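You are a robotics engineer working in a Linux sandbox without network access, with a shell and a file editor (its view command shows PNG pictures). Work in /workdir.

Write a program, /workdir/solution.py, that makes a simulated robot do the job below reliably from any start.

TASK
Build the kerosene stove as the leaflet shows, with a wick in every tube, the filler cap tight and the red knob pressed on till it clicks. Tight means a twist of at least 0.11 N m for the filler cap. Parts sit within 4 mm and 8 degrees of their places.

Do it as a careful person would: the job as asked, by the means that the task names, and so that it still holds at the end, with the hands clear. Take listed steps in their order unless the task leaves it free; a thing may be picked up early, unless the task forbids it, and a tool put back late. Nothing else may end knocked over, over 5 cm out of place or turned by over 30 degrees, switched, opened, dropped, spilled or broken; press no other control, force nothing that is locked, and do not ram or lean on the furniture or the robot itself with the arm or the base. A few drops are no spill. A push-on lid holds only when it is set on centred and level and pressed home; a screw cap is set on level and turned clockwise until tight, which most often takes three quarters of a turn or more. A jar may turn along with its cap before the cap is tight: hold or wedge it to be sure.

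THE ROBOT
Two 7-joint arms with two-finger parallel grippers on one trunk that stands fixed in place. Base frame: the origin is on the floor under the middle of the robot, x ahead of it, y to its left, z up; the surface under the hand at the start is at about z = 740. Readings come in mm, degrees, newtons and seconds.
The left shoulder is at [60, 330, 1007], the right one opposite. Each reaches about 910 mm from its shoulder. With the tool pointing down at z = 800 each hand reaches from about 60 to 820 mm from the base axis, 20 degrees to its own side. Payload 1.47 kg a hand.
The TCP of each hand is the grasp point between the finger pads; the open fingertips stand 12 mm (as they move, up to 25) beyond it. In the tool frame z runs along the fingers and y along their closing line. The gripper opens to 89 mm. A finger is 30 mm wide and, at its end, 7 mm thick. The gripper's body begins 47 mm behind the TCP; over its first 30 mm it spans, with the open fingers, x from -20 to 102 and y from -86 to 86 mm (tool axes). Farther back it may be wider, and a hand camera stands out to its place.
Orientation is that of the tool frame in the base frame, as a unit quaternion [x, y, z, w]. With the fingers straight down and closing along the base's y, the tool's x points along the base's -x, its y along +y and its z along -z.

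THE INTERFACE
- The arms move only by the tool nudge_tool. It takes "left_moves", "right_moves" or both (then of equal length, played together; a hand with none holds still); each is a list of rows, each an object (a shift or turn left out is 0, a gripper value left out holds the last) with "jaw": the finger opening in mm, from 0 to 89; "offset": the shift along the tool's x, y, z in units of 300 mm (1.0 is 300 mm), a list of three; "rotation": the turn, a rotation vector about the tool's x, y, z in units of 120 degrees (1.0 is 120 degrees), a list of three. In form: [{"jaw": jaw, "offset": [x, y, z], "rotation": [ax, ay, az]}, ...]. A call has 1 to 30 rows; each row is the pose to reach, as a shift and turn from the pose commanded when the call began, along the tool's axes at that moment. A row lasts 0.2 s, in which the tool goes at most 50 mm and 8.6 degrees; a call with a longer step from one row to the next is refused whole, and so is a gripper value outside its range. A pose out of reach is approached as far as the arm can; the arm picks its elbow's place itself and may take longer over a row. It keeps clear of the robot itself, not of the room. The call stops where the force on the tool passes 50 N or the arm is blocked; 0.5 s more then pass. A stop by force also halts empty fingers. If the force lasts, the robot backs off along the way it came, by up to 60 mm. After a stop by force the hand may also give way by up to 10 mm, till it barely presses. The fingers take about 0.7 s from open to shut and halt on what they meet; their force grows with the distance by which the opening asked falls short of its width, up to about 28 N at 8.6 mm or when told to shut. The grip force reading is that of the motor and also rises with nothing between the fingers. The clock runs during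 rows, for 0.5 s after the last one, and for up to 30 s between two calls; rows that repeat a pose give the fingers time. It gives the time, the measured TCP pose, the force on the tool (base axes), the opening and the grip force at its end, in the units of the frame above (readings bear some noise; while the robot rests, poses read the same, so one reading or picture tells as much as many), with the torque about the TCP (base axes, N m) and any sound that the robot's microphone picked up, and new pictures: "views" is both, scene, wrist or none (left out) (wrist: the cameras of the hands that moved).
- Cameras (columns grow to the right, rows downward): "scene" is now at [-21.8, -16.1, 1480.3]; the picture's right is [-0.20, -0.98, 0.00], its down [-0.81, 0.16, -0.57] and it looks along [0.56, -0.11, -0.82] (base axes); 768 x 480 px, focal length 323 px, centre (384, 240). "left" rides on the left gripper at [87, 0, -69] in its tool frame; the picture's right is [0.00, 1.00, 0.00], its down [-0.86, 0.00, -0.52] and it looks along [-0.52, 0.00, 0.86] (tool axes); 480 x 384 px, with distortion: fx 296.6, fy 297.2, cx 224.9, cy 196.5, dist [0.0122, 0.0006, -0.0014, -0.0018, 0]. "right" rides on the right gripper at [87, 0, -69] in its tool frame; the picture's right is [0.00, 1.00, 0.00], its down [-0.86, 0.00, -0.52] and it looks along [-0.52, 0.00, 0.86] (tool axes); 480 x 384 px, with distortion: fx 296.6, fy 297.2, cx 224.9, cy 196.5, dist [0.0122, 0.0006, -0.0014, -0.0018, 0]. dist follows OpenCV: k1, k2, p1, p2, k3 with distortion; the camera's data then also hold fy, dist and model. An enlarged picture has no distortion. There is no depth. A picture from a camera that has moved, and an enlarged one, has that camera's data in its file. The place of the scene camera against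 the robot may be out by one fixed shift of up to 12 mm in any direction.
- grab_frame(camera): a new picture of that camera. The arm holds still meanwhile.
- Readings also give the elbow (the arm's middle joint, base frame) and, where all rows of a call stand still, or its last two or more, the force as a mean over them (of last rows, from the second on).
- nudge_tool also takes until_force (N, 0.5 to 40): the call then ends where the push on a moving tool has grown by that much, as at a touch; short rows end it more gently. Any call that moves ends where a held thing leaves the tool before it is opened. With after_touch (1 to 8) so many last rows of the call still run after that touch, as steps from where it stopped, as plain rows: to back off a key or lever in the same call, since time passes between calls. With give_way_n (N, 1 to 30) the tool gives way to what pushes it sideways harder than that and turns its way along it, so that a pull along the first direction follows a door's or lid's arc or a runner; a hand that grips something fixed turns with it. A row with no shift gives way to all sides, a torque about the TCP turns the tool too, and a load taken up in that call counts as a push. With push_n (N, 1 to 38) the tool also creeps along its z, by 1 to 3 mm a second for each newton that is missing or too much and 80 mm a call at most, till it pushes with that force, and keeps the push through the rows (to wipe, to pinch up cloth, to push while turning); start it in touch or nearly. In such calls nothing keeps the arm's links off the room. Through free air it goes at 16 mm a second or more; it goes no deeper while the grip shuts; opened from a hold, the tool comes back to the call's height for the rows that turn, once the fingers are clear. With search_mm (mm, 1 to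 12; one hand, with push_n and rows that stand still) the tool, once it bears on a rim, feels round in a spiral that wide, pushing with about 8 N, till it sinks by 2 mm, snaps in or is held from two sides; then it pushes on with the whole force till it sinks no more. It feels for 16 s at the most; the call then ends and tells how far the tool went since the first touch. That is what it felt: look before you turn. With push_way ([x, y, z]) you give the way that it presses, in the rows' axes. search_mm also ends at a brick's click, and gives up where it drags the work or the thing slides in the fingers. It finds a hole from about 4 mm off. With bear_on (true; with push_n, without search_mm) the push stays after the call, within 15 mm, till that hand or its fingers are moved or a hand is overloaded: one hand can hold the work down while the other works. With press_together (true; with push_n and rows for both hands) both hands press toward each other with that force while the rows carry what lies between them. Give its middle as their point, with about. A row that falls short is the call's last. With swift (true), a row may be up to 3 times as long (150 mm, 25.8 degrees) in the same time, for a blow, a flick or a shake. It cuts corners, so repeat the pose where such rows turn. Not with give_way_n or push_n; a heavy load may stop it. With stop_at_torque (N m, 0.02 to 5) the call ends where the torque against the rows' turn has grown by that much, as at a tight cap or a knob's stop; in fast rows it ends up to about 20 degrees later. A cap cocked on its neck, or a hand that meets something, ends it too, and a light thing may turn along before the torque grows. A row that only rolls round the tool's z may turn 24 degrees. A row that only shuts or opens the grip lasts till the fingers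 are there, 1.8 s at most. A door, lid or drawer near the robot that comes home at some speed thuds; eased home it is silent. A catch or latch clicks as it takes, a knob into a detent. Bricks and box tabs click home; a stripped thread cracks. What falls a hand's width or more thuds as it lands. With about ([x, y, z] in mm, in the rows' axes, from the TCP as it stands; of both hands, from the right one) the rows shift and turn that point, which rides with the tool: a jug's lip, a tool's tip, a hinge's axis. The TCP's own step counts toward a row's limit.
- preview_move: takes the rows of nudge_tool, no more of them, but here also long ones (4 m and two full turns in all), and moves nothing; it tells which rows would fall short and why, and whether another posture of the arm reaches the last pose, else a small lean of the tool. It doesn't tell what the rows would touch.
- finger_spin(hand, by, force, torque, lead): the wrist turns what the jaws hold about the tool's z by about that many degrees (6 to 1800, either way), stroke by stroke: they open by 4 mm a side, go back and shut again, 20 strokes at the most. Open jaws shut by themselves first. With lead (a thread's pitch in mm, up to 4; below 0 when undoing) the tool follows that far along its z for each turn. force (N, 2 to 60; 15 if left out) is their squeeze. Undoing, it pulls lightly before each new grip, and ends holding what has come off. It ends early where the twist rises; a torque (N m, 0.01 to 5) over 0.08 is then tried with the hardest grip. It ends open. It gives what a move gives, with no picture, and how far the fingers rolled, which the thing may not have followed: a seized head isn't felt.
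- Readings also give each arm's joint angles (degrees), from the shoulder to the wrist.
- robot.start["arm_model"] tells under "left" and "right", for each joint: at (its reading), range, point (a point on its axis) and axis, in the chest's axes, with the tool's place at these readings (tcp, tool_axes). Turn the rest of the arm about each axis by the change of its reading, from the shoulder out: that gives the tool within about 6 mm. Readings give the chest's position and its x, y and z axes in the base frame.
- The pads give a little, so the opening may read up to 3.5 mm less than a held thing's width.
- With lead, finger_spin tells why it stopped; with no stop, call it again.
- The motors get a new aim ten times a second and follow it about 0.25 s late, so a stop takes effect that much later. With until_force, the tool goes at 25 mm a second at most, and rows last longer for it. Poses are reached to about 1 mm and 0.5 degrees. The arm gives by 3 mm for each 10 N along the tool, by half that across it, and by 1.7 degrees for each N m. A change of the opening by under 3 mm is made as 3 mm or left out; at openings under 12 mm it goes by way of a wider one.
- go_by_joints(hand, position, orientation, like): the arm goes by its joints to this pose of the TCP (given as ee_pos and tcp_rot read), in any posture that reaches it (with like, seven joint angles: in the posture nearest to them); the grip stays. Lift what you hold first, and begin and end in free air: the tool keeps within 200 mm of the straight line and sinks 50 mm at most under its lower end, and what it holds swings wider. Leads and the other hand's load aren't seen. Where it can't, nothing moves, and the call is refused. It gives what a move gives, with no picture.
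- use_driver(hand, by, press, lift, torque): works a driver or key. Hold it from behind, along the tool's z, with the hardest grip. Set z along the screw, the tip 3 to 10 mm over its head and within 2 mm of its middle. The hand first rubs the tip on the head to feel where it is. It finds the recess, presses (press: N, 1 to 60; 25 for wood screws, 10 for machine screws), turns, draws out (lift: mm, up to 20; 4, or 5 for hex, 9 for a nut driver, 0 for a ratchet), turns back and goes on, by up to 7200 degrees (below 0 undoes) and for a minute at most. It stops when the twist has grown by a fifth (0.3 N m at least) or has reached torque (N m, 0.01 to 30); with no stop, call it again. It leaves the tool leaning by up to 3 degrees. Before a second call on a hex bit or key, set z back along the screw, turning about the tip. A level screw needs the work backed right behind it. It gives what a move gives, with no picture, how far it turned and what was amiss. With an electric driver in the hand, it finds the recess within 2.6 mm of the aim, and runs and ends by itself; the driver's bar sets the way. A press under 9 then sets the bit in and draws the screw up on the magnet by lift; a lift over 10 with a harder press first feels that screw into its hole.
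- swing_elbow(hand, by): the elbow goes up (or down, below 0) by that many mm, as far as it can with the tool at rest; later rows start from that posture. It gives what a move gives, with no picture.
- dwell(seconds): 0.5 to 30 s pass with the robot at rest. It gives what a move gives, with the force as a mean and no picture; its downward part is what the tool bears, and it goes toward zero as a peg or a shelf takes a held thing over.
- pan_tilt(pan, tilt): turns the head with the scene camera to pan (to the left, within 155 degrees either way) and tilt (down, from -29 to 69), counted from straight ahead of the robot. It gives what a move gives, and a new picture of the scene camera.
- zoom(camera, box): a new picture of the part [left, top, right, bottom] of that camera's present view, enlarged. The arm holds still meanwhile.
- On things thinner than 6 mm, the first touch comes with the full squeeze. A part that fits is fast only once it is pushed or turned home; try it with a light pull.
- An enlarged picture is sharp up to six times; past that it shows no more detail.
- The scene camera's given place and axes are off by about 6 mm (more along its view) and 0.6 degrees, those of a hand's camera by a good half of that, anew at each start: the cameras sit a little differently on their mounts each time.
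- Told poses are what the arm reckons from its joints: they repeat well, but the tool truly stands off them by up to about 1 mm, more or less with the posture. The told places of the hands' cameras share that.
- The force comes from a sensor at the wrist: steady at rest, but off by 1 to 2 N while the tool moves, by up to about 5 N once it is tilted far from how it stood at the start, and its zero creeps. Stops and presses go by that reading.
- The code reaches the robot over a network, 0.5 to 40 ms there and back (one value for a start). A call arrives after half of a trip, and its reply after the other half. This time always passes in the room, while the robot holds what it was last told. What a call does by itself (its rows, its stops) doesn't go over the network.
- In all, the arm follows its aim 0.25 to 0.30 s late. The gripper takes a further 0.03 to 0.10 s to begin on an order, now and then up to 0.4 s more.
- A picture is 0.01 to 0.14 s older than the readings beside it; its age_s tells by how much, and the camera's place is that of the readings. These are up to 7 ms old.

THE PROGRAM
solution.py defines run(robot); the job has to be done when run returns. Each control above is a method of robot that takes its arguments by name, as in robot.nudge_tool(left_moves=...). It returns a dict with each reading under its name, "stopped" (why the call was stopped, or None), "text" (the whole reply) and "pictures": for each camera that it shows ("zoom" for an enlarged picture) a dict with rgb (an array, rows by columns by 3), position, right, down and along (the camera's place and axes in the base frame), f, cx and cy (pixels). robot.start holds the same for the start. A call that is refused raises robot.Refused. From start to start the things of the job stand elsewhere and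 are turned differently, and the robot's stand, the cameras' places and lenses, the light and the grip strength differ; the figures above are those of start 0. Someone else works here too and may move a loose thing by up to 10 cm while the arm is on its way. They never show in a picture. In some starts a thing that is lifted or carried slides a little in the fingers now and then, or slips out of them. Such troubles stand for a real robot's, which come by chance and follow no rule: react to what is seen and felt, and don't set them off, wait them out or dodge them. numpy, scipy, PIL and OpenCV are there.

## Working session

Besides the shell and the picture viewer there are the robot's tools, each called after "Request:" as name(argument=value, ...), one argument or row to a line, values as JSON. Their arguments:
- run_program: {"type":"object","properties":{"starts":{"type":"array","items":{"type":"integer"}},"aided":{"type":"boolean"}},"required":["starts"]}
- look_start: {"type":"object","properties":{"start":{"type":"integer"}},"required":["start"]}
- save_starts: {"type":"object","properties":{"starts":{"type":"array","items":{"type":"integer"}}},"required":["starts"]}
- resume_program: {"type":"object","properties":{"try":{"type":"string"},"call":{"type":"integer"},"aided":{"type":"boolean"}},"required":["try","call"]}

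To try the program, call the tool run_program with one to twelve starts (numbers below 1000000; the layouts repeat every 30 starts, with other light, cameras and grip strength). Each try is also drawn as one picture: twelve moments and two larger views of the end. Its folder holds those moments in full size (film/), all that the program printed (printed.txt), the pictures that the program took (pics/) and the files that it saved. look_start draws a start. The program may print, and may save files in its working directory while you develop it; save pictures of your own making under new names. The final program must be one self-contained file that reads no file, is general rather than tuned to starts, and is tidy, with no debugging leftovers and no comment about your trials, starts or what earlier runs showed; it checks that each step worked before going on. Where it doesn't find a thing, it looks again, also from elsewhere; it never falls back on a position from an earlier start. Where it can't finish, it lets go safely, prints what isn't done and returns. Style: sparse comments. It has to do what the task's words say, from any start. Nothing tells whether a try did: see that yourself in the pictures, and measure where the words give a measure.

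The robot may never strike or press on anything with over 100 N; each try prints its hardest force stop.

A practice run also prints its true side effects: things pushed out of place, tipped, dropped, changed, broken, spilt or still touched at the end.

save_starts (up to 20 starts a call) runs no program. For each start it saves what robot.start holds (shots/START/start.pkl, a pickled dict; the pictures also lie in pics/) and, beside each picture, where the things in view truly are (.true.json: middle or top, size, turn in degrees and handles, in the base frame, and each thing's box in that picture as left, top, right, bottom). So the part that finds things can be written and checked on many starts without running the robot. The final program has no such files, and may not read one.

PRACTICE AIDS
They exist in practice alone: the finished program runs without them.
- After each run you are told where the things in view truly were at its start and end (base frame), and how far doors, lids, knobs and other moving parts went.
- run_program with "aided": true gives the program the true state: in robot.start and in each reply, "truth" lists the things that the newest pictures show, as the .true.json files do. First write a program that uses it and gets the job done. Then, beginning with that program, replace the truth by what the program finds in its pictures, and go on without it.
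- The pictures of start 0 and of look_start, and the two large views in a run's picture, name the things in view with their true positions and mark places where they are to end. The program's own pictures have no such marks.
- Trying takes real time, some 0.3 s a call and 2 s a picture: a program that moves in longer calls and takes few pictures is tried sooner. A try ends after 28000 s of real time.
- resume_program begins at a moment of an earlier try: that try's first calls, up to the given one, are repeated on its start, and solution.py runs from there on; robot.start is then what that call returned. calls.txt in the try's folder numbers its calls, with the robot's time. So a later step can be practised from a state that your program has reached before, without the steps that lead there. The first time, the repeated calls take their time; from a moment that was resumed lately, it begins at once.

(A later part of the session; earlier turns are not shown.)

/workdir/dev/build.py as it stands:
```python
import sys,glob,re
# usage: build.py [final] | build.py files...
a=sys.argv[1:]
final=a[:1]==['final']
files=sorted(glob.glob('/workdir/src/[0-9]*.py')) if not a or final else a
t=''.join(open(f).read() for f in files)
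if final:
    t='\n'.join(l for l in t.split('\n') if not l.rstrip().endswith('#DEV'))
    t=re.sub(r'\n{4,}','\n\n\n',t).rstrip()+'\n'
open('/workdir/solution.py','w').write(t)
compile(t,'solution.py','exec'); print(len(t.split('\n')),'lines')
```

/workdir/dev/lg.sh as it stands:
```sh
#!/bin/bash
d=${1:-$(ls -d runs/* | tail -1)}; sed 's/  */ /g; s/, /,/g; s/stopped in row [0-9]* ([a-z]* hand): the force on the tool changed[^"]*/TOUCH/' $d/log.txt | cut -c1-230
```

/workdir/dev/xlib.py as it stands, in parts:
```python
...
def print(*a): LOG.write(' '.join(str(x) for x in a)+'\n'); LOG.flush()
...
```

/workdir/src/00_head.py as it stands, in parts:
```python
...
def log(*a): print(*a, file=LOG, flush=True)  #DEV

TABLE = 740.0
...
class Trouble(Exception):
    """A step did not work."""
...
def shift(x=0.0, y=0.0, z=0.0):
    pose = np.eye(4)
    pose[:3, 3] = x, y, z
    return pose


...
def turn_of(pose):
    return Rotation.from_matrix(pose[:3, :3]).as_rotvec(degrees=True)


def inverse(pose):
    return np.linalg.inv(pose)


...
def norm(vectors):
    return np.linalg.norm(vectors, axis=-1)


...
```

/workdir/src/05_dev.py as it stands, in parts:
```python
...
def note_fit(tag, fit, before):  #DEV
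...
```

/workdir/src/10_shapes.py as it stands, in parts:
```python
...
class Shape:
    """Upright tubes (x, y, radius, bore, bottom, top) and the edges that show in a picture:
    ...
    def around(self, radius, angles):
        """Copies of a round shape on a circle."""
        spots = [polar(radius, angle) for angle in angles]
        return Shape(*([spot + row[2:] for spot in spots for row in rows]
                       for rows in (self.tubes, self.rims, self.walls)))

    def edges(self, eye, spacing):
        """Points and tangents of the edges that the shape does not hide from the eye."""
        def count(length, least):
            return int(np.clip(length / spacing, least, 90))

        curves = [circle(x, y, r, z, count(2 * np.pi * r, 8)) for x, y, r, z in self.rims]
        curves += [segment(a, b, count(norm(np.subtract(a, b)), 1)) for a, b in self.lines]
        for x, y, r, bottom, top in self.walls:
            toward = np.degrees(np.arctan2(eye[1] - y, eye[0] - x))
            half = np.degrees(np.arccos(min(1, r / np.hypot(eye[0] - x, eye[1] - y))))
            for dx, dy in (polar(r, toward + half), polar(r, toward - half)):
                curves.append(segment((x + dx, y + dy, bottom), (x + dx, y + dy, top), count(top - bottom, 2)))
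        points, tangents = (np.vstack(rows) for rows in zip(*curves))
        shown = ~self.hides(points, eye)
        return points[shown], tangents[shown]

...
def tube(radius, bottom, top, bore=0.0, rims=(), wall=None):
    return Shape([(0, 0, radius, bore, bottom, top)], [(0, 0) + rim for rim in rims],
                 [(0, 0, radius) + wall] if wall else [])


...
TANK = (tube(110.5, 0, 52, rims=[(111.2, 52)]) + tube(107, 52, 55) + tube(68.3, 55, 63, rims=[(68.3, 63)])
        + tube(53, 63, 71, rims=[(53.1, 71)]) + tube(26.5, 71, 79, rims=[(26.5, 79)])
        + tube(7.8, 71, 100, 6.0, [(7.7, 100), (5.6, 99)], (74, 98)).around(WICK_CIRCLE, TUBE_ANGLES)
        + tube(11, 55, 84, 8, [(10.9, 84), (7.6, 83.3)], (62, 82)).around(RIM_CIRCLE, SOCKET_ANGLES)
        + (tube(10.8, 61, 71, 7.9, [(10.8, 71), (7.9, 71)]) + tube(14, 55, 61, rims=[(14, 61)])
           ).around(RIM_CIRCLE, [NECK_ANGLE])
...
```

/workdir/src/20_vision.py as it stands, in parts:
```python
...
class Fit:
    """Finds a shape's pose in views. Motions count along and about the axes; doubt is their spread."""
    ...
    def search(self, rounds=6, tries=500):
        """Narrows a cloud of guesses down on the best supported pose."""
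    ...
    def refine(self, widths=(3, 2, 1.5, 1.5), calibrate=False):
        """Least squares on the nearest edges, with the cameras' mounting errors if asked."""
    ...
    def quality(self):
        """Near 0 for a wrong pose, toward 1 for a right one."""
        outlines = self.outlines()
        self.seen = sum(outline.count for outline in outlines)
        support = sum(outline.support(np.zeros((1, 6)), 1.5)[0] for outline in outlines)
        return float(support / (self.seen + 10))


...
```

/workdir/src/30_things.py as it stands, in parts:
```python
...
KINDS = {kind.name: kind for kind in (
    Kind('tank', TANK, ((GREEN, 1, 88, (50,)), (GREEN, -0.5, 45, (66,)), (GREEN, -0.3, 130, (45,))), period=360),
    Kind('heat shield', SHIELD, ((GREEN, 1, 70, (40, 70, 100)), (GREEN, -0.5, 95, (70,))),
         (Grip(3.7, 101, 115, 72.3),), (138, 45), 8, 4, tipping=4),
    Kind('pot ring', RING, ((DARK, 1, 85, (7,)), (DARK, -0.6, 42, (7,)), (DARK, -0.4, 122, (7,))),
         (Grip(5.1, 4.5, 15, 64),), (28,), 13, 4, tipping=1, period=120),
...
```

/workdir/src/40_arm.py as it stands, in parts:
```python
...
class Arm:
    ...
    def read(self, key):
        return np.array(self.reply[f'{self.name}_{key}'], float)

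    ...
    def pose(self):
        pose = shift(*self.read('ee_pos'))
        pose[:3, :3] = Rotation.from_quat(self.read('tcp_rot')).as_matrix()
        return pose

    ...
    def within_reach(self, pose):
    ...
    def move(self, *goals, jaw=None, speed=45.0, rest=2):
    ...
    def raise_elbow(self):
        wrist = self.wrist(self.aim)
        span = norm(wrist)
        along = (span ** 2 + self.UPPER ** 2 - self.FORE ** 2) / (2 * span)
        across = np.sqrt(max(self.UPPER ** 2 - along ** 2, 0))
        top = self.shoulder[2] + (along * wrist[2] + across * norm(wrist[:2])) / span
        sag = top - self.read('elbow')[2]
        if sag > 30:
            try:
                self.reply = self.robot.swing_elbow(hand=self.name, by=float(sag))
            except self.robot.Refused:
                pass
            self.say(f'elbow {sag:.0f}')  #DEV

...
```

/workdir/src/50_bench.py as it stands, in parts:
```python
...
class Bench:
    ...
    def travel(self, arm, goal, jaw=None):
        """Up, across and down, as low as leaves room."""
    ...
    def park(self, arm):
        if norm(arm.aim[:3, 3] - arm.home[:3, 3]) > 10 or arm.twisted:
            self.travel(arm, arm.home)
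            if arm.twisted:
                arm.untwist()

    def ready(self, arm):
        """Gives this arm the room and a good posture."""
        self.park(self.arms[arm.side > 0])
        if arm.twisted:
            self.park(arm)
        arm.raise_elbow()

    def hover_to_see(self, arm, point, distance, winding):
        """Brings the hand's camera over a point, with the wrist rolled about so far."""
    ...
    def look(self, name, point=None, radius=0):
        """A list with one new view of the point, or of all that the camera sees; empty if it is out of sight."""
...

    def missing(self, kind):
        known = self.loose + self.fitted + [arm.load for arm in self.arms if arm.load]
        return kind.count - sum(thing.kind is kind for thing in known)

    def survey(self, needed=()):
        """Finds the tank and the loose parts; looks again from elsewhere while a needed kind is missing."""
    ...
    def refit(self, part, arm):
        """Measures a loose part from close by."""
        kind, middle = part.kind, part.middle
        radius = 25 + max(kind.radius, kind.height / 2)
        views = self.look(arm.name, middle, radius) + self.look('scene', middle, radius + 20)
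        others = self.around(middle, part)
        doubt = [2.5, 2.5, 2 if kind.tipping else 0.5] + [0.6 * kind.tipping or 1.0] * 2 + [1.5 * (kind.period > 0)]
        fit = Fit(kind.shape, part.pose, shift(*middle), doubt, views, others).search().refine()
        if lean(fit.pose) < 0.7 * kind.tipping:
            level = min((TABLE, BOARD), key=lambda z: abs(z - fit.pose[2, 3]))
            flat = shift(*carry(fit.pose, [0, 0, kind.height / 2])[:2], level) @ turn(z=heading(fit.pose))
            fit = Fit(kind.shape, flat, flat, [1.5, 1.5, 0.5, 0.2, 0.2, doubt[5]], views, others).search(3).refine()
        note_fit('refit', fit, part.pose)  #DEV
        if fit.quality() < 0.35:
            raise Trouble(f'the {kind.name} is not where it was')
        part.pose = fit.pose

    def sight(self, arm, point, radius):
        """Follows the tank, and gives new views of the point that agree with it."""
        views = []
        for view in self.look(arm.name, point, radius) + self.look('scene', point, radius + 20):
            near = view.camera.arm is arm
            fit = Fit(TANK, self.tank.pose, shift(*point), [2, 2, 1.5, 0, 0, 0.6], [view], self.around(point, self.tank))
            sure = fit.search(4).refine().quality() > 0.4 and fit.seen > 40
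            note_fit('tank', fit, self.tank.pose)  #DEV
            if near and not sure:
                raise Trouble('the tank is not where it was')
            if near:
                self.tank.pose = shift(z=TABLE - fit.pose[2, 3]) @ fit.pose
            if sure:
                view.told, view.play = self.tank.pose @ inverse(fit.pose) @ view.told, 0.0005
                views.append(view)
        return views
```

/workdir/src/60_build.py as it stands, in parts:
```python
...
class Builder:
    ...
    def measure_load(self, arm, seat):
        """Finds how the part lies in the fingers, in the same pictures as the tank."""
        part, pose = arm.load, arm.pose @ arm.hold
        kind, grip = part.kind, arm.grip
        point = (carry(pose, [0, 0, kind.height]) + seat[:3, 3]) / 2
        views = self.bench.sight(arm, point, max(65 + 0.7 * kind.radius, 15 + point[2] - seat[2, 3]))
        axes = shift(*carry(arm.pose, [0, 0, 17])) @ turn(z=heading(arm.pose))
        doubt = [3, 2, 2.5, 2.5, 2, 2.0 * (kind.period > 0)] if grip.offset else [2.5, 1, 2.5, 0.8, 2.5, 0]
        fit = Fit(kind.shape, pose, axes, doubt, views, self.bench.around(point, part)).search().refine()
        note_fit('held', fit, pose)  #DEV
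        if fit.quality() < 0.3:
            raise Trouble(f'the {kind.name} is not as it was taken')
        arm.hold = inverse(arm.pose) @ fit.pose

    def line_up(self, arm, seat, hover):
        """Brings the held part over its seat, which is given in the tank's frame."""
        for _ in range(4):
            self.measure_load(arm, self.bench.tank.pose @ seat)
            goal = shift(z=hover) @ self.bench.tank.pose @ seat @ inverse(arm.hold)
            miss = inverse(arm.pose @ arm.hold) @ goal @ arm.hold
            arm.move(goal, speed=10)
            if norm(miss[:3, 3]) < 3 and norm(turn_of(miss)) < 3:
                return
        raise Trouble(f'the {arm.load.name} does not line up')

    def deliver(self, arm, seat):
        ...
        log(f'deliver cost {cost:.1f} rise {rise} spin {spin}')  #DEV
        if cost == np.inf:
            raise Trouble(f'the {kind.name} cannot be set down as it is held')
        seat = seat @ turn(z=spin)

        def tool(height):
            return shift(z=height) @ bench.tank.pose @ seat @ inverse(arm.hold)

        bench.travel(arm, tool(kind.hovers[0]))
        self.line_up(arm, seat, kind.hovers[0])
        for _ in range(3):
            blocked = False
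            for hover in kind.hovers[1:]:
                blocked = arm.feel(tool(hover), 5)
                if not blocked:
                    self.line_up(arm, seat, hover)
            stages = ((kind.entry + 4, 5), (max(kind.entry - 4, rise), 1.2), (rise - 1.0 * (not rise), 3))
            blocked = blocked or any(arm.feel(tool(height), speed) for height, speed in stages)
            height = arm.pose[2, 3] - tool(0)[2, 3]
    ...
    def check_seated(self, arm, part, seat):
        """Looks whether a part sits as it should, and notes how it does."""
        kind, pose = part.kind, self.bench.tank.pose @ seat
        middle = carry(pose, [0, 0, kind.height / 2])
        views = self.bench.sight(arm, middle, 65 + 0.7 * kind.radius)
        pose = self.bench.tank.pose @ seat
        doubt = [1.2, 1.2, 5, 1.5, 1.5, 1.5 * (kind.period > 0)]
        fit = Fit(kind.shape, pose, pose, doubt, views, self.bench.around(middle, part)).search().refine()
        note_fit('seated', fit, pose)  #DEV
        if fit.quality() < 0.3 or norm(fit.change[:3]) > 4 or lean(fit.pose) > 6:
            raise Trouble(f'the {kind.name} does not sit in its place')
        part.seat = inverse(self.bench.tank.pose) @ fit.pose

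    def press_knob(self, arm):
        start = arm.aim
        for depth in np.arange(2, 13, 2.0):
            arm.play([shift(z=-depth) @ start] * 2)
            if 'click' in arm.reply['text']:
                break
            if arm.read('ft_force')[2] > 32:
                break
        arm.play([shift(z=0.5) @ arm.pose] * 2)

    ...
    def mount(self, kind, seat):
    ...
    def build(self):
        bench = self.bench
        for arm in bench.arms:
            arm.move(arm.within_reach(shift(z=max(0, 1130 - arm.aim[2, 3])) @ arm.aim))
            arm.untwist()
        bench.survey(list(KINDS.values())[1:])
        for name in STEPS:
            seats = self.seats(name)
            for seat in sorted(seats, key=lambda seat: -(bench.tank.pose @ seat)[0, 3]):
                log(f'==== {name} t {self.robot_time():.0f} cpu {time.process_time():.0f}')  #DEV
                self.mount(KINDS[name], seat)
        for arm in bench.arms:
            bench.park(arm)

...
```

View /workdir/view/a.png

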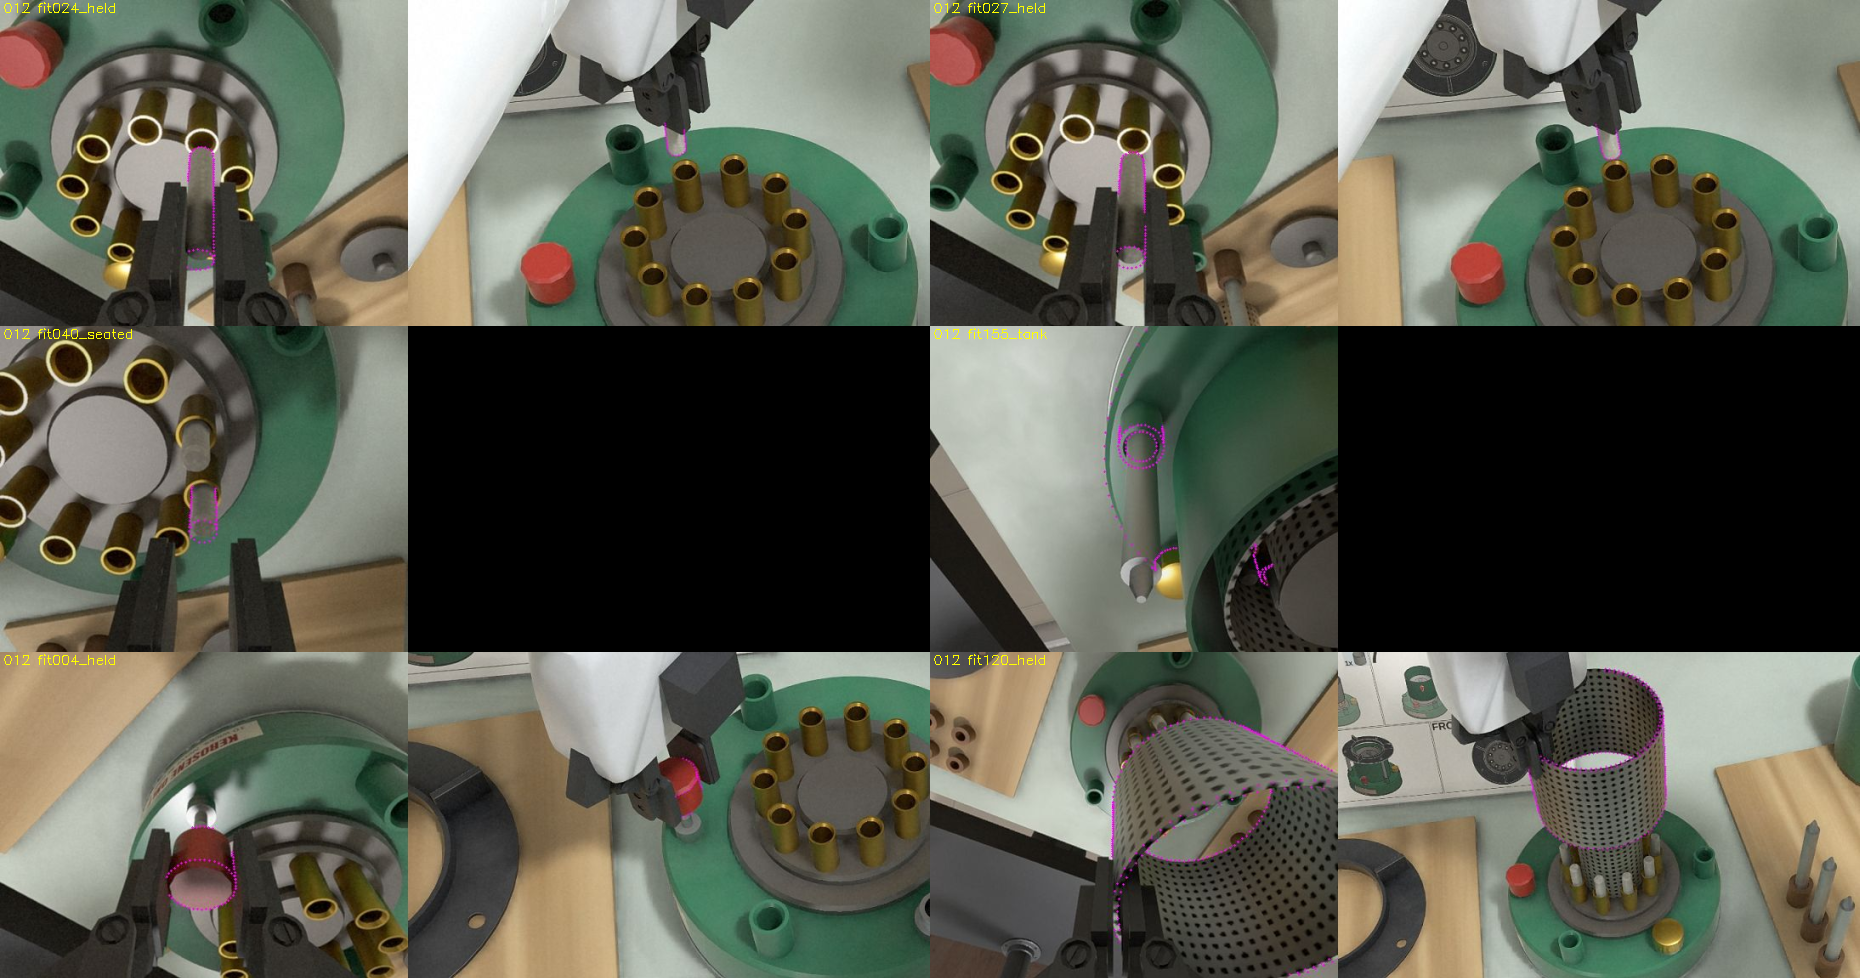

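```bash
cd /workdir; cat > dev/ed.py <<'EOF'
def sub(p,a,b,n=1):
    p='/workdir/src/'+p; t=open(p).read()
    assert t.count(a)>=1,('missing',p,a[:60])
    assert n==0 or t.count(a)==n,('count',t.count(a),a[:60])
    open(p,'w').write(t.replace(a,b))
def between(p,a,b,new):
    p='/workdir/src/'+p; t=open(p).read()
    i=t.index(a); j=t.index(b,i+1) if b else len(t)
    open(p,'w').write(t[:i]+new+t[j:])
EOF
cat > /tmp/e.py <<'EOF'
exec(open('/workdir/dev/ed.py').read())
sub('10_shapes.py','''    def edges(self, eye, spacing):''','''    def moved(self, x, y, z):
        """A round shape in another place."""
        return Shape([(x, y, r, bore, bottom + z, top + z) for _, _, r, bore, bottom, top in self.tubes],
                     [(x, y, r, height + z) for _, _, r, height in self.rims],
                     [(x, y, r, bottom + z, top + z) for _, _, r, bottom, top in self.walls])

    def edges(self, eye, spacing):''')
between('50_bench.py','    def sight(self',None,'''    def stove(self):
        """The tank with those fitted parts that show clear edges, and those parts."""
        shape, parts = TANK, [part for part in self.fitted if part.name in ('red knob', 'filler cap', 'heat shield')]
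        for part in parts:
            shape += part.shape.moved(*part.seat[:3, 3])
        if not self.missing(KINDS['outer sleeve'], self.fitted):
            shape += tube(57, 71, 160)
        return shape, parts

    def sight(self, arm, point, radius, *extra):
        """Follows the tank, and gives new views of the point that agree with it."""
        views, (shape, parts), followed = [], self.stove(), False
        for view in self.look(arm.name, point, radius) + self.look('scene', point, radius + 20):
            others = self.around(point, self.tank, *parts) + list(extra)
            fit = Fit(shape, self.tank.pose, shift(*point), [2, 2, 1.5, 0, 0, 0.6], [view], others)
            sure = fit.search(4).refine().quality() > 0.4 and fit.seen > 60
            note_fit('tank', fit, self.tank.pose)  #DEV
            if sure and view.camera.arm:
                self.tank.pose = shift(z=TABLE - fit.pose[2, 3]) @ fit.pose
            if sure:
                view.told, view.play = self.tank.pose @ inverse(fit.pose) @ view.told, 0.0005
            if sure or view.camera.arm:
                views.append(view)
            followed |= sure
        if not followed:
            raise Trouble('the tank is not where it was')
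        return views
''')
sub('50_bench.py','''    def missing(self, kind):
        known = self.loose + self.fitted + [arm.load for arm in self.arms if arm.load]
        return''','''    def missing(self, kind, known=None):
        if known is None:
            known = self.loose + self.fitted + [arm.load for arm in self.arms if arm.load]
        return''')
sub('50_bench.py',"[0.6 * kind.tipping or 1.0]","[0.6 * kind.tipping or 0.5]")
sub('50_bench.py','''        if arm.twisted:
            self.park(arm)
        arm.raise_elbow()''','''        arm.raise_elbow()
        if arm.twisted:
            self.park(arm)''')
sub('40_arm.py',"if sag > 30:","if sag > 50:")
sub('60_build.py',"[2.5, 1, 2.5, 0.8, 2.5, 0]","[2.5, 2, 2.5, 0.4, 1.5, 0]")
sub('60_build.py',"norm(turn_of(miss)) < 3:","norm(turn_of(miss)) < 4:")
sub('60_build.py',"""        bench.travel(arm, tool(kind.hovers[0]))
""","""        bench.travel(arm, tool(kind.hovers[0]))
        arm.raise_elbow()
""")
sub('60_build.py',"views = self.bench.sight(arm, middle, 65 + 0.7 * kind.radius)","part.pose = pose\n        views = self.bench.sight(arm, middle, 65 + 0.7 * kind.radius, part)")
sub('60_build.py',"norm(fit.change[:3]) > 4 or","norm(fit.change[:2]) > 4 or abs(fit.change[2]) > 5 or")
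sub('60_build.py',"if 'click' in arm.reply['text']:","if 'snap' in arm.reply['text']:")
sub('60_build.py',"""                self.mount(KINDS[name], seat)
""","""                for attempt in range(3):
                    try:
                        self.mount(KINDS[name], seat)
                        break
                    except Trouble as trouble:
                        log('TROUBLE', trouble)  #DEV
                        print(name, trouble)  #DEV
                        for arm in bench.arms:
                            if arm.load and abs(arm.width - arm.grip.width) > 3:
                                arm.load = None
                            arm.move(arm.within_reach(shift(z=50) @ arm.aim))
                        bench.survey([KINDS[name]])
                else:
                    raise Trouble('gave up')
""")
EOF
python3 /tmp/e.py; python3 dev/build.py
```

```text
1545 lines
```

Request:
run_program(
  starts=[61,62,63,64,66,69,74,76],
)

```text
start 61: the program ran to its end; ended at 80 s after 47 calls; force stops 0; side effects: none; picture: runs/013_start61/film.png
truly, at the start (base frame, mm): stove tank middle [476.0, 62.0, 790.0], turned -81.0 degrees; wick middle [295.0, 455.0, 776.0], turned -90.0 degrees; wick middle [295.0, 415.0, 776.0], turned -90.0 degrees; wick middle [295.0, 375.0, 776.0], turned -90.0 degrees; wick middle [295.0, 335.0, 776.0], turned -90.0 degrees; wick middle [295.0, 295.0, 776.0], turned -90.0 degrees; wick middle [337.0, 455.0, 776.0], turned -90.0 degrees; wick middle [337.0, 415.0, 776.0], turned -90.0 degrees; wick middle [337.0, 375.0, 776.0], turned -90.0 degrees; wick middle [337.0, 335.0, 776.0], turned -90.0 degrees; wick middle [337.0, 295.0, 776.0], turned -90.0 degrees; inner sleeve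 middle [754.0, -74.0, 782.0], turned 17.0 degrees; outer sleeve middle [298.0, -350.0, 797.0], turned 171.0 degrees; heat shield middle [493.0, -308.0, 806.0], turned 175.0 degrees; flame spreader middle [463.0, -140.0, 762.0], turned -90.0 degrees; stove leg middle [300.0, -130.0, 818.0], turned -90.0 degrees
truly, at the end (base frame, mm): stove tank middle [476.0, 62.0, 790.0], turned -81.0 degrees; wick middle [295.0, 455.0, 776.0], turned -90.0 degrees; wick middle [295.0, 415.0, 776.0], turned -90.0 degrees; wick middle [295.0, 375.0, 776.0], turned -90.0 degrees; wick middle [295.0, 335.0, 776.0], turned -90.0 degrees; wick middle [295.0, 295.0, 776.0], turned -90.0 degrees; wick middle [337.0, 455.0, 776.0], turned -90.0 degrees; wick middle [337.0, 415.0, 776.0], turned -90.0 degrees; wick middle [337.0, 375.0, 776.0], turned -90.0 degrees; wick middle [337.0, 335.0, 776.0], turned -90.0 degrees; wick middle [337.0, 295.0, 776.0], turned -90.0 degrees; inner sleeve middle [754.0, -74.0, 782.0], turned 17.0 degrees; outer sleeve middle [298.0, -350.0, 797.0], turned 171.0 degrees; heat shield middle [493.0, -308.0, 806.0], turned 175.0 degrees; flame spreader middle [463.0, -140.0, 762.0], turned -90.0 degrees; stove leg middle [300.0, -130.0, 818.0], turned -90.0 degrees
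the hands do not see the tank

start 62: the simulator could not run this start; take another

start 63: the simulator could not run this start; take another

start 64: the program ran to its end; ended at 2157 s after 957 calls; force stops 0; side effects: none; picture: runs/013_start64/film.png
truly, at the start (base frame, mm): stove tank middle [549.0, -62.0, 790.0], turned -91.0 degrees; wick middle [395.0, 355.0, 776.0], turned -90.0 degrees; wick middle [395.0, 315.0, 776.0], turned -90.0 degrees; wick middle [395.0, 275.0, 776.0], turned -90.0 degrees; wick middle [395.0, 235.0, 776.0], turned -90.0 degrees; wick middle [395.0, 195.0, 776.0], turned -90.0 degrees; wick middle [437.0, 355.0, 776.0], turned -90.0 degrees; wick middle [437.0, 315.0, 776.0], turned -90.0 degrees; wick middle [437.0, 275.0, 776.0], turned -90.0 degrees; wick middle [437.0, 235.0, 776.0], turned -90.0 degrees; wick middle [437.0, 195.0, 776.0], turned -90.0 degrees; inner sleeve middle [470.0, -314.0, 791.0], turned 161.0 degrees; outer sleeve middle [421.0, -488.0, 797.0], turned -137.0 degrees; heat shield middle [644.0, -413.0, 806.0], turned 175.0 degrees; flame spreader middle [563.0, -240.0, 762.0], turned -90.0 degrees; stove leg middle [400.0, -230.0, 818.0], turned -90.0 degrees
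truly, at the end (base frame, mm): stove tank middle [549.0, -62.0, 790.0], turned -92.0 degrees; wick middle [513.0, -87.0, 838.0], turned -141.0 degrees; wick middle [514.0, -36.0, 838.0], turned -131.0 degrees; wick middle [536.0, -20.0, 838.0], turned -121.0 degrees; wick middle [564.0, -21.0, 838.0], turned -111.0 degrees; wick middle [586.0, -37.0, 838.0], turned -75.0 degrees; wick middle [483.0, 122.0, 776.0], turned -118.0 degrees; wick middle [534.0, -104.0, 838.0], turned -113.0 degrees; wick middle [562.0, -104.0, 838.0], turned -121.0 degrees; wick middle [584.0, -89.0, 838.0], turned -116.0 degrees; wick middle [594.0, -63.0, 838.0], turned -106.0 degrees; inner sleeve middle [470.0, -314.0, 791.0], turned 161.0 degrees; outer sleeve middle [421.0, -488.0, 797.0], turned -137.0 degrees; heat shield middle [644.0, -413.0, 806.0], turned 175.0 degrees; flame spreader middle [563.0, -240.0, 762.0], turned -90.0 degrees; stove leg middle [400.0, -230.0, 818.0], turned -90.0 degrees
filler cap the filler cap is not where it was
wick stopped in row 13 (left hand): the held thing left the tool; the commanded pose is now the measured one
wick no wick is to be seen
wick no wick is to be seen
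wick no wick is to be seen
wick no wick is to be seen
out of reach

start 66: the program ran to its end; ended at 1051 s after 514 calls; force stops 0; side effects: none; picture: runs/013_start66/film.png
truly, at the start (base frame, mm): stove tank middle [473.0, -38.0, 790.0], turned 83.0 degrees; wick middle [295.0, 355.0, 776.0], turned -90.0 degrees; wick middle [295.0, 315.0, 776.0], turned -90.0 degrees; wick middle [295.0, 275.0, 776.0], turned -90.0 degrees; wick middle [295.0, 235.0, 776.0], turned -90.0 degrees; wick middle [295.0, 195.0, 776.0], turned -90.0 degrees; wick middle [337.0, 355.0, 776.0], turned -90.0 degrees; wick middle [337.0, 315.0, 776.0], turned -90.0 degrees; wick middle [337.0, 275.0, 776.0], turned -90.0 degrees; wick middle [337.0, 235.0, 776.0], turned -90.0 degrees; wick middle [337.0, 195.0, 776.0], turned -90.0 degrees; inner sleeve middle [670.0, -224.0, 782.0], turned -69.0 degrees; outer sleeve middle [305.0, -404.0, 799.0], turned 28.0 degrees; heat shield middle [544.0, -420.0, 806.0], turned 148.0 degrees; flame spreader middle [463.0, -240.0, 762.0], turned -90.0 degrees; stove leg middle [300.0, -230.0, 818.0], turned -90.0 degrees
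truly, at the end (base frame, mm): stove tank middle [473.0, -38.0, 790.0], turned 83.0 degrees; wick middle [491.0, 2.0, 838.0], turned -107.0 degrees; wick middle [481.0, -81.0, 838.0], turned -122.0 degrees; inner sleeve middle [474.0, -38.0, 853.0], turned -47.0 degrees; outer sleeve middle [474.0, -38.0, 853.0], turned 87.0 degrees; heat shield middle [473.0, -39.0, 852.0], turned -169.0 degrees; flame spreader middle [475.0, -39.0, 901.0], turned -67.0 degrees; stove leg middle [379.0, -26.0, 864.0], turned -59.0 degrees; stove leg middle [510.0, -125.0, 864.0], turned -97.0 degrees; stove leg middle [530.0, 38.0, 864.0], turned -67.0 degrees; pot ring middle [474.0, -38.0, 933.0], turned -157.0 degrees; filler cap middle [436.0, 49.0, 810.0], turned -75.0 degrees; wick knob middle [566.0, -50.0, 817.0], turned -25.0 degrees; burner board middle [435.0, -335.0, 759.0], turned -90.0 degrees; wick board middle [434.0, 255.0, 753.0], turned -90.0 degrees

start 69: the program ran to its end; ended at 438 s after 201 calls; force stops 0; side effects: none; picture: runs/013_start69/film.png
truly, at the start (base frame, mm): stove tank middle [723.0, 12.0, 790.0], turned -90.0 degrees; wick middle [552.0, 411.0, 776.0], turned -93.0 degrees; wick middle [550.0, 371.0, 776.0], turned -93.0 degrees; wick middle [547.0, 331.0, 776.0], turned -93.0 degrees; wick middle [545.0, 291.0, 776.0], turned -93.0 degrees; wick middle [542.0, 251.0, 776.0], turned -93.0 degrees; wick middle [594.0, 408.0, 776.0], turned -93.0 degrees; wick middle [592.0, 369.0, 776.0], turned -93.0 degrees; wick middle [589.0, 329.0, 776.0], turned -93.0 degrees; wick middle [587.0, 289.0, 776.0], turned -93.0 degrees; wick middle [584.0, 249.0, 776.0], turned -93.0 degrees; inner sleeve middle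 [855.0, -164.0, 788.0], turned -53.0 degrees; outer sleeve middle [563.0, -367.0, 799.0], turned -161.0 degrees; heat shield middle [756.0, -390.0, 806.0], turned 25.0 degrees; flame spreader middle [712.0, -214.0, 762.0], turned 147.0 degrees; stove leg middle [550.0, -180.0, 818.0], turned -90.0 degrees
truly, at the end (base frame, mm): stove tank middle [723.0, 12.0, 790.0], turned -90.0 degrees; wick middle [552.0, 411.0, 776.0], turned -93.0 degrees; wick middle [550.0, 371.0, 776.0], turned -93.0 degrees; wick middle [547.0, 331.0, 776.0], turned -93.0 degrees; wick middle [545.0, 291.0, 776.0], turned -93.0 degrees; wick middle [542.0, 251.0, 776.0], turned -93.0 degrees; wick middle [594.0, 408.0, 776.0], turned -93.0 degrees; wick middle [592.0, 369.0, 776.0], turned -93.0 degrees; wick middle [589.0, 329.0, 776.0], turned -93.0 degrees; wick middle [587.0, 289.0, 776.0], turned -93.0 degrees; wick middle [584.0, 249.0, 776.0], turned -93.0 degrees; inner sleeve middle [855.0, -164.0, 788.0], turned -53.0 degrees; outer sleeve middle [563.0, -367.0, 799.0], turned -161.0 degrees; heat shield middle [756.0, -390.0, 806.0], turned 25.0 degrees; flame spreader middle [712.0, -214.0, 762.0], turned 147.0 degrees; stove leg middle [550.0, -180.0, 818.0], turned -90.0 degrees
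red knob the left hand did not reach its place
red knob the red knob is not where it was
red knob the red knob is not where it was
gave up

start 74: the simulator could not run this start; take another

start 76: the program ran to its end; ended at 1120 s after 580 calls; force stops 0; side effects: none; picture: runs/013_start76/film.png
truly, at the start (base frame, mm): stove tank middle [615.0, -90.0, 790.0], turned -90.0 degrees; wick middle [428.0, 283.0, 776.0], turned -84.0 degrees; wick middle [432.0, 243.0, 776.0], turned -84.0 degrees; wick middle [436.0, 203.0, 776.0], turned -84.0 degrees; wick middle [440.0, 163.0, 776.0], turned -84.0 degrees; wick middle [443.0, 124.0, 776.0], turned -84.0 degrees; wick middle [470.0, 287.0, 776.0], turned -84.0 degrees; wick middle [473.0, 247.0, 776.0], turned -84.0 degrees; wick middle [477.0, 207.0, 776.0], turned -84.0 degrees; wick middle [481.0, 168.0, 776.0], turned -84.0 degrees; wick middle [485.0, 128.0, 776.0], turned -84.0 degrees; inner sleeve middle [710.0, -290.0, 791.0], turned -90.0 degrees; outer sleeve middle [458.0, -449.0, 799.0], turned 57.0 degrees; heat shield middle [715.0, -474.0, 806.0], turned -145.0 degrees; flame spreader middle [613.0, -290.0, 762.0], turned -90.0 degrees; stove leg middle [450.0, -280.0, 818.0], turned -90.0 degrees
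truly, at the end (base frame, mm): stove tank middle [616.0, -89.0, 790.0], turned -90.0 degrees; wick middle [572.0, -90.0, 838.0], turned -116.0 degrees; wick middle [580.0, -115.0, 838.0], turned -113.0 degrees; wick middle [603.0, -131.0, 838.0], turned -110.0 degrees; wick middle [629.0, -132.0, 838.0], turned -115.0 degrees; wick middle [651.0, -116.0, 838.0], turned -115.0 degrees; wick middle [580.0, -64.0, 838.0], turned -114.0 degrees; wick middle [602.0, -47.0, 838.0], turned -108.0 degrees; wick middle [629.0, -47.0, 838.0], turned -104.0 degrees; wick middle [652.0, -63.0, 838.0], turned -99.0 degrees; wick middle [660.0, -90.0, 838.0], turned -109.0 degrees; inner sleeve middle [616.0, -89.0, 853.0], turned -70.0 degrees; outer sleeve middle [616.0, -90.0, 853.0], turned 98.0 degrees; heat shield middle [615.0, -90.0, 852.0], turned -105.0 degrees; flame spreader middle [615.0, -89.0, 901.0], turned -70.0 degrees; stove leg middle [568.0, -7.0, 864.0], turned -61.0 degrees
leg stopped in row 6 (right hand): the held thing left the tool; the commanded pose is now the measured one
```

```bash
cd /workdir; ls runs | tail -9; ls runs/013_start62 runs/013_start63 2>&1 | head; dev/lg.sh runs/013_start61 | grep -v play | tail -8 | cut -c1-200; for s in 64 76; do dev/lg.sh runs/013_start$s | grep -B6 -A3 'left the tool' | sed 's/ q \[[^]]*\]//' | cut -c1-220 | head -12; done
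```

```text
012_start60
013_start61
013_start62
013_start63
013_start64
013_start66
013_start69
013_start74
013_start76
runs/013_start62:
log.txt
pics
printed.txt
solution.py

runs/013_start63:
log.txt
pics
printed.txt
 travel right at 1150 back 0 to [ 576.42 -300.11 1095.02]
 travel right at 1095 back 0 to [ 518.78 -7.1 1073.11]
 settle [-1.26 0.67 1.91] [-0.39 0.24 -0.07]
 travel right at 1092 back 0 to [ 501.52 81.02 1092.45]
 travel right at 1092 back 0 to [ 412.58 88.23 1073.11]
 travel right at 1095 back 0 to [ 432.14 -141.45 1095.02]
 travel right at 1150 back 0 to [ 330. -370. 1150.]
 settle [ 0.8 -1.2 1.2] [ 0.08 -0.24 -0.16]
 play3 t 815.1 l [437.4,354.5,848.4] y-100 l0 F [-0.3,0.5,0.6] Tz 0.01 w 25.6 
 play10 t 817.9 l [436.8,353.9,809.0] y-100 l0 F [-0.2,0.6,0.7] Tz 0.02 w 25.6 
 play3 t 819.7 l [436.9,353.9,809.2] y-100 l0 F [-0.3,0.7,0.7] Tz 0.02 w 10.1 
 play5 t 821.5 l [437.3,354.6,850.1] y-100 l0 F [-0.4,0.7,0.4] Tz 0.01 w 10.1 
deliver cost 0.1 rise 0.0 spin 140
 travel left at 936 back 0 to [512.66 -35.11 916.07]
 play20 t 826.0 l [498.2,38.5,936.3] y-136 l0 F [-0.3,0.4,0.6] Tz 0.02 w 0.0 ['heard: thud','stopped in row 13 (left hand): the held thing left the tool; the commanded pose is now the measured one']
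TROUBLE stopped in row 13 (left hand): the held thing left the tool; the commanded pose is now the measured one
 play6 t 828.0 l [498.2,38.2,986.4] y-136 l0 F [-0.4,0.8,0.6] Tz 0.0 w 0.0 
 play6 t 830.0 r [329.9,-370.0,1199.6] y90 l0 F [0.0,0.1,-0.4] Tz 0.01 w 39.6 
 travel left at 1150 back 0 to [ 330. 370. 1150.]
 travel right at 981 back 0 to [ 494.93 -278.2 930.84]
 play25 t 885.2 r [494.7,-278.0,930.8] y50 l0 F [0.3,0.6,0.0] Tz 0.0 w 29.6 
 fit138 refit q 0.76 [('r',116,0.7),('s',118,0.82)] at [ 494.35 -278.31 748.38] d [-0.59 -0.11 -0.25] rot [ 0.1 0.2 -0. ] lean 0.2 sd [0.59 0.57 0.45 0.13 0.17]
 play3 t 887.6 r [494.8,-278.0,929.7] y50 l0 F [0.5,0.5,0.2] Tz 0.0 w 29.6 
 play14 t 891.1 r [495.1,-278.0,875.0] y50 l0 F [0.3,0.8,0.0] Tz 0.0 w 29.6 
 play3 t 892.9 r [495.2,-278.2,875.0] y50 l0 F [0.5,0.6,0.0] Tz -0.01 w 14.0 
 play6 t 894.7 r [494.9,-279.1,925.1] y50 l0 F [0.0,0.5,-0.3] Tz -0.02 w 0.0 ['stopped in row 6 (right hand): the held thing left the tool; the commanded pose is now the measured one']
TROUBLE stopped in row 6 (right hand): the held thing left the tool; the commanded pose is now the measured one
 play6 t 896.6 l [330.1,369.9,1200.8] y-90 l0 F [-0.4,0.2,-0.5] Tz -0.03 w 16.8 
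 play6 t 898.6 r [494.8,-279.0,975.3] y50 l0 F [0.3,0.3,0.0] Tz -0.02 w 0.0 
 travel left at 1200 back 0 to [ 330. 370. 1150.]
```

View /workdir/runs/013_start66/film.png

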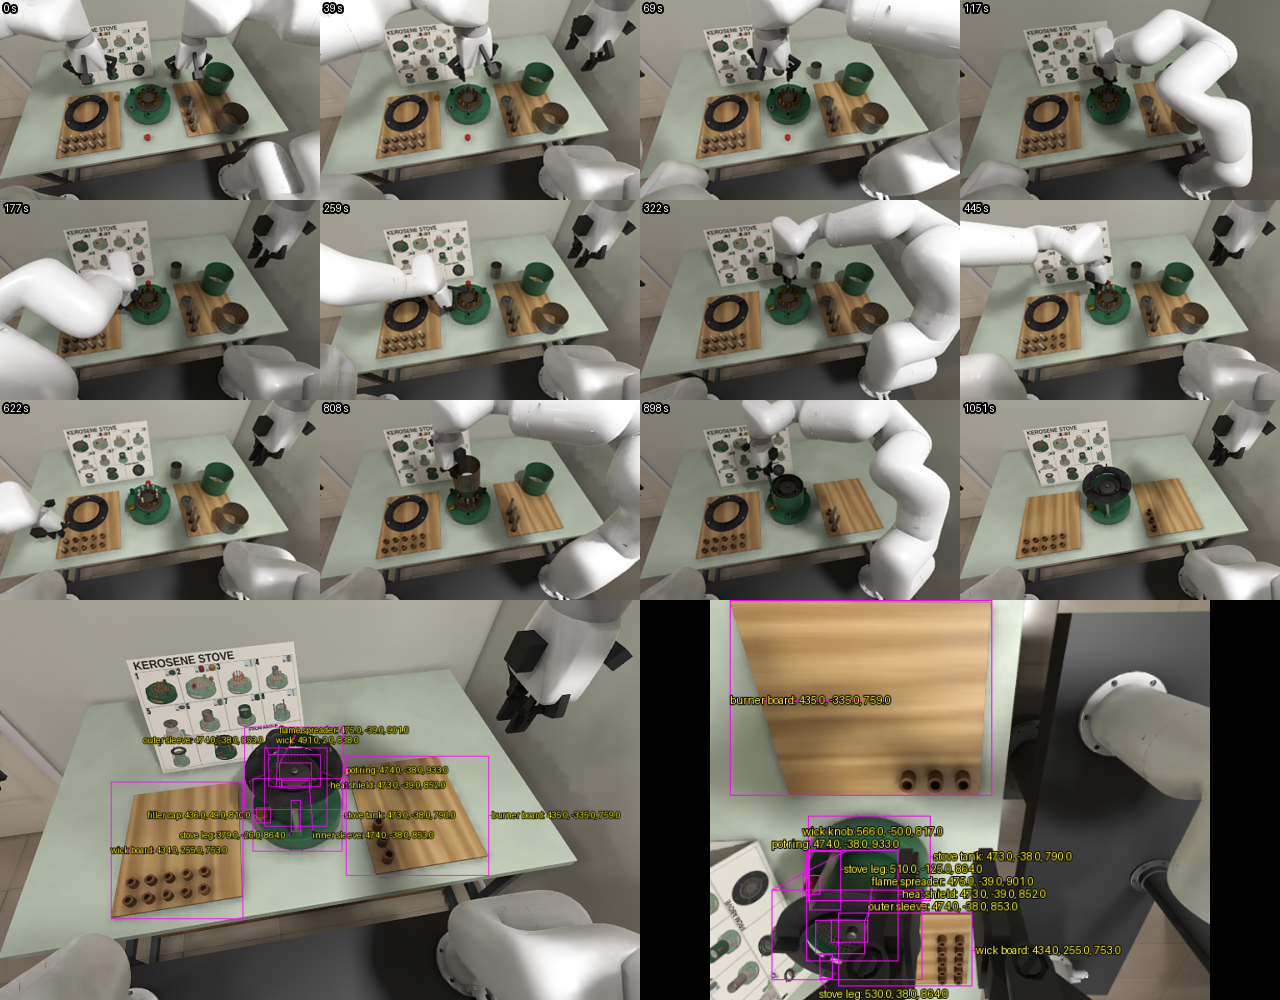

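```bash
cd /workdir; for s in 62 63 74; do echo == $s; cat runs/013_start$s/printed.txt; ls runs/013_start$s/pics | wc -l; dev/lg.sh runs/013_start$s | tail -3 | cut -c1-200; done; free -m; dev/lg.sh runs/013_start61 | grep -v 'play\|travel\|settle' | cut -c1-200; dev/lg.sh runs/013_start69 | grep -v 'travel\|^ wick\|^ leg' | awk '/====/{p=1} p' | head -24 | cut -c1-200; ls runs/013_start64/pics | sed -n '470,500p' | grep png | tr '\n' ' '; grep -n '82[0-9]\.[0-9] s\|8[3-4][0-9]\.[0-9] s' runs/013_start64/calls.txt | head -14
```

```text
== 62
56
calibrated [528.3 73.17 740. ] 174.4429051292777 0.7955261201574089 0.7094160307910617 [array([-0.13,3.17,-2.44]),array([-1.21,-3.24,-5.55]),array([ 0.58,3.72,-6.61])]
heat shield [(0.54,0.77)]
pot ring [(0.92,0.68)]
== 63
56
 travel right at 1150 back 0 to [ 330. -370. 1150.]
 play27 t 75.6 r [349.1,-343.2,1150.1] y121 l0 F [0.1,0.1,0.1] Tz 0.01 w 88.9 q [-49,-40,27,115,17,101,34] 
 play7 t 77.6 r [330.2,-370.1,1149.7] y90 l0 F [-0.1,0.1,0.2] Tz 0.01 w 88.9 q [-58,-44,27,117,18,103,55] 
== 74
56
 travel right at 1150 back 0 to [ 330. -370. 1150.]
 play27 t 70.2 r [336.6,-330.4,1149.8] y129 l0 F [-0.4,0.3,0.2] Tz 0.01 w 88.8 q [-61,-48,31,116,23,105,19] 
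 play8 t 72.3 r [330.5,-369.8,1150.0] y90 l0 F [-0.1,0.3,0.1] Tz 0.01 w 88.8 q [-74,-50,32,116,25,107,46] 
               total        used        free      shared  buff/cache   available
Mem:            3987         411        3451          13         372        3575
Swap:              0           0           0
 untwist t 6.8 l [329.9,369.9,1150.0] y-90 l0 F [-0.7,-0.4,0.1] Tz 0.0 w 88.8 q [-9,-36,0,118,0,97,81] 
 untwist t 13.4 r [329.9,-370.2,1150.1] y90 l0 F [0.0,-0.1,0.2] Tz 0.01 w 88.8 q [-10,-36,1,118,0,97,80] 
tank [(0.82,0.74)]
leaflet [(array([660.8 ,267.06]),1,0.77),(array([660.96,267.11]),1,0.78),(array([661.02,267.17]),1,0.78)]
==== red knob t 82 cpu 67
plan red knob cost 12.6 left lean 31 wind 105 109 open 44 level 6
 preview left hand would fall short: row 7,8,9,10,11,12,13,14,15,16,17,18,19,20,21,22,23,24,25,26,27,28 (row 7: joint 7 at its end (1 is at the shoulder); short by 20.0 mm and 83.0 degrees; another po
plan red knob cost 13.3 left lean 22 wind 115 119 open 44 level 6
 preview every row is in reach
 play23 t 88.3 l [661.3,158.2,1149.1] y101 l13 F [0.2,-0.2,0.8] Tz 0.0 w 43.2 q [-10,34,44,49,-16,93,-54] 
 play13 t 91.7 l [716.5,142.1,816.9] y99 l13 F [-4.1,3.2,9.2] Tz -0.17 w 43.9 q [-12,51,37,78,-24,49,-55] 
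 settle [ 0.26 0.43 -4.89] [-0.44 0.13 0.16]
 play4 t 93.3 l [717.4,141.9,817.1] y99 l13 F [-7.1,5.2,16.3] Tz -0.31 w 44.9 q [-12,51,37,78,-24,49,-55] 
 settle [ 0.63 -0.44 -4.95] [-0.12 0.32 0.1 ]
 play4 t 94.9 l [718.2,141.9,816.8] y99 l13 F [-8.9,6.6,22.9] Tz -0.37 w 45.6 q [-12,52,37,78,-24,49,-55] 
 settle [ 0.68 -1.2 -4.56] [-0.23 0.55 0.16]
 play4 t 96.5 l [718.2,141.8,816.9] y100 l13 F [-10.9,7.9,28.8] Tz -0.46 w 46.0 q [-12,51,36,78,-24,49,-55] 
TROUBLE the left hand did not reach its place
 play6 t 98.4 l [716.2,139.1,846.1] y100 l12 F [0.1,-0.1,0.3] Tz -0.01 w 43.2 q [-11,48,37,78,-23,51,-54] 
 settle [-2.08 4.15 20.55] [ 0.54 -1.04 -0.39]
 play4 t 100.0 l [718.5,141.8,867.3] y99 l13 F [0.2,0.4,0.6] Tz -0.02 w 43.2 q [-12,47,38,76,-22,55,-56] 
 play6 t 102.0 r [330.2,-370.0,1200.0] y90 l0 F [-0.2,0.1,0.2] Tz -0.01 w 88.8 q [-50,-37,22,106,14,108,62] 
 play30 t 108.9 l [357.6,353.0,1151.6] y-105 l1 F [0.0,0.4,0.6] Tz 0.0 w 43.2 q [-45,-37,25,114,14,98,52] 
 play5 t 110.7 l [331.0,370.2,1151.6] y-90 l0 F [0.0,0.0,0.5] Tz 0.0 w 43.2 q [-49,-41,23,117,15,101,61] 
 settle [ 0.2 1. -1.6] [0.08 0.24 0.16]
 play4 t 112.3 l [330.2,370.3,1149.3] y-90 l0 F [-0.1,0.1,0.4] Tz 0.0 w 43.2 q [-49,-41,22,118,15,101,61] 
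 play6 t 114.3 r [330.2,-369.7,1150.1] y90 l0 F [0.0,0.4,0.1] Tz 0.0 w 88.8 q [-49,-41,22,117,15,101,61] 
 play16 t 121.7 l [715.9,305.9,1112.9] y-137 l20 F [-0.1,-0.1,0.5] Tz 0.0 w 43.2 q [-19,35,48,56,-44,87,63] 
577_zoom.png 578_zoom.png 579_zoom.png 580_zoom.png 582_zoom.png 585_zoom.png 586_zoom.png 588_zoom.png 589_zoom.png 591_zoom.png 592_zoom.png 594_zoom.png 597_zoom.png 600_zoom.png 602_zoom.png 603_zoom.png 383:383 821.5 s nudge_tool
384:384 826.0 s nudge_tool
385:385 828.0 s nudge_tool
386:386 830.0 s nudge_tool
387:387 834.7 s nudge_tool
388:388 836.7 s nudge_tool
389:389 837.0 s zoom
390:390 837.3 s zoom
391:391 837.6 s zoom
392:392 837.9 s zoom
393:393 838.2 s zoom
394:394 838.6 s zoom
395:395 839.0 s zoom
396:396 839.7 s zoom
```

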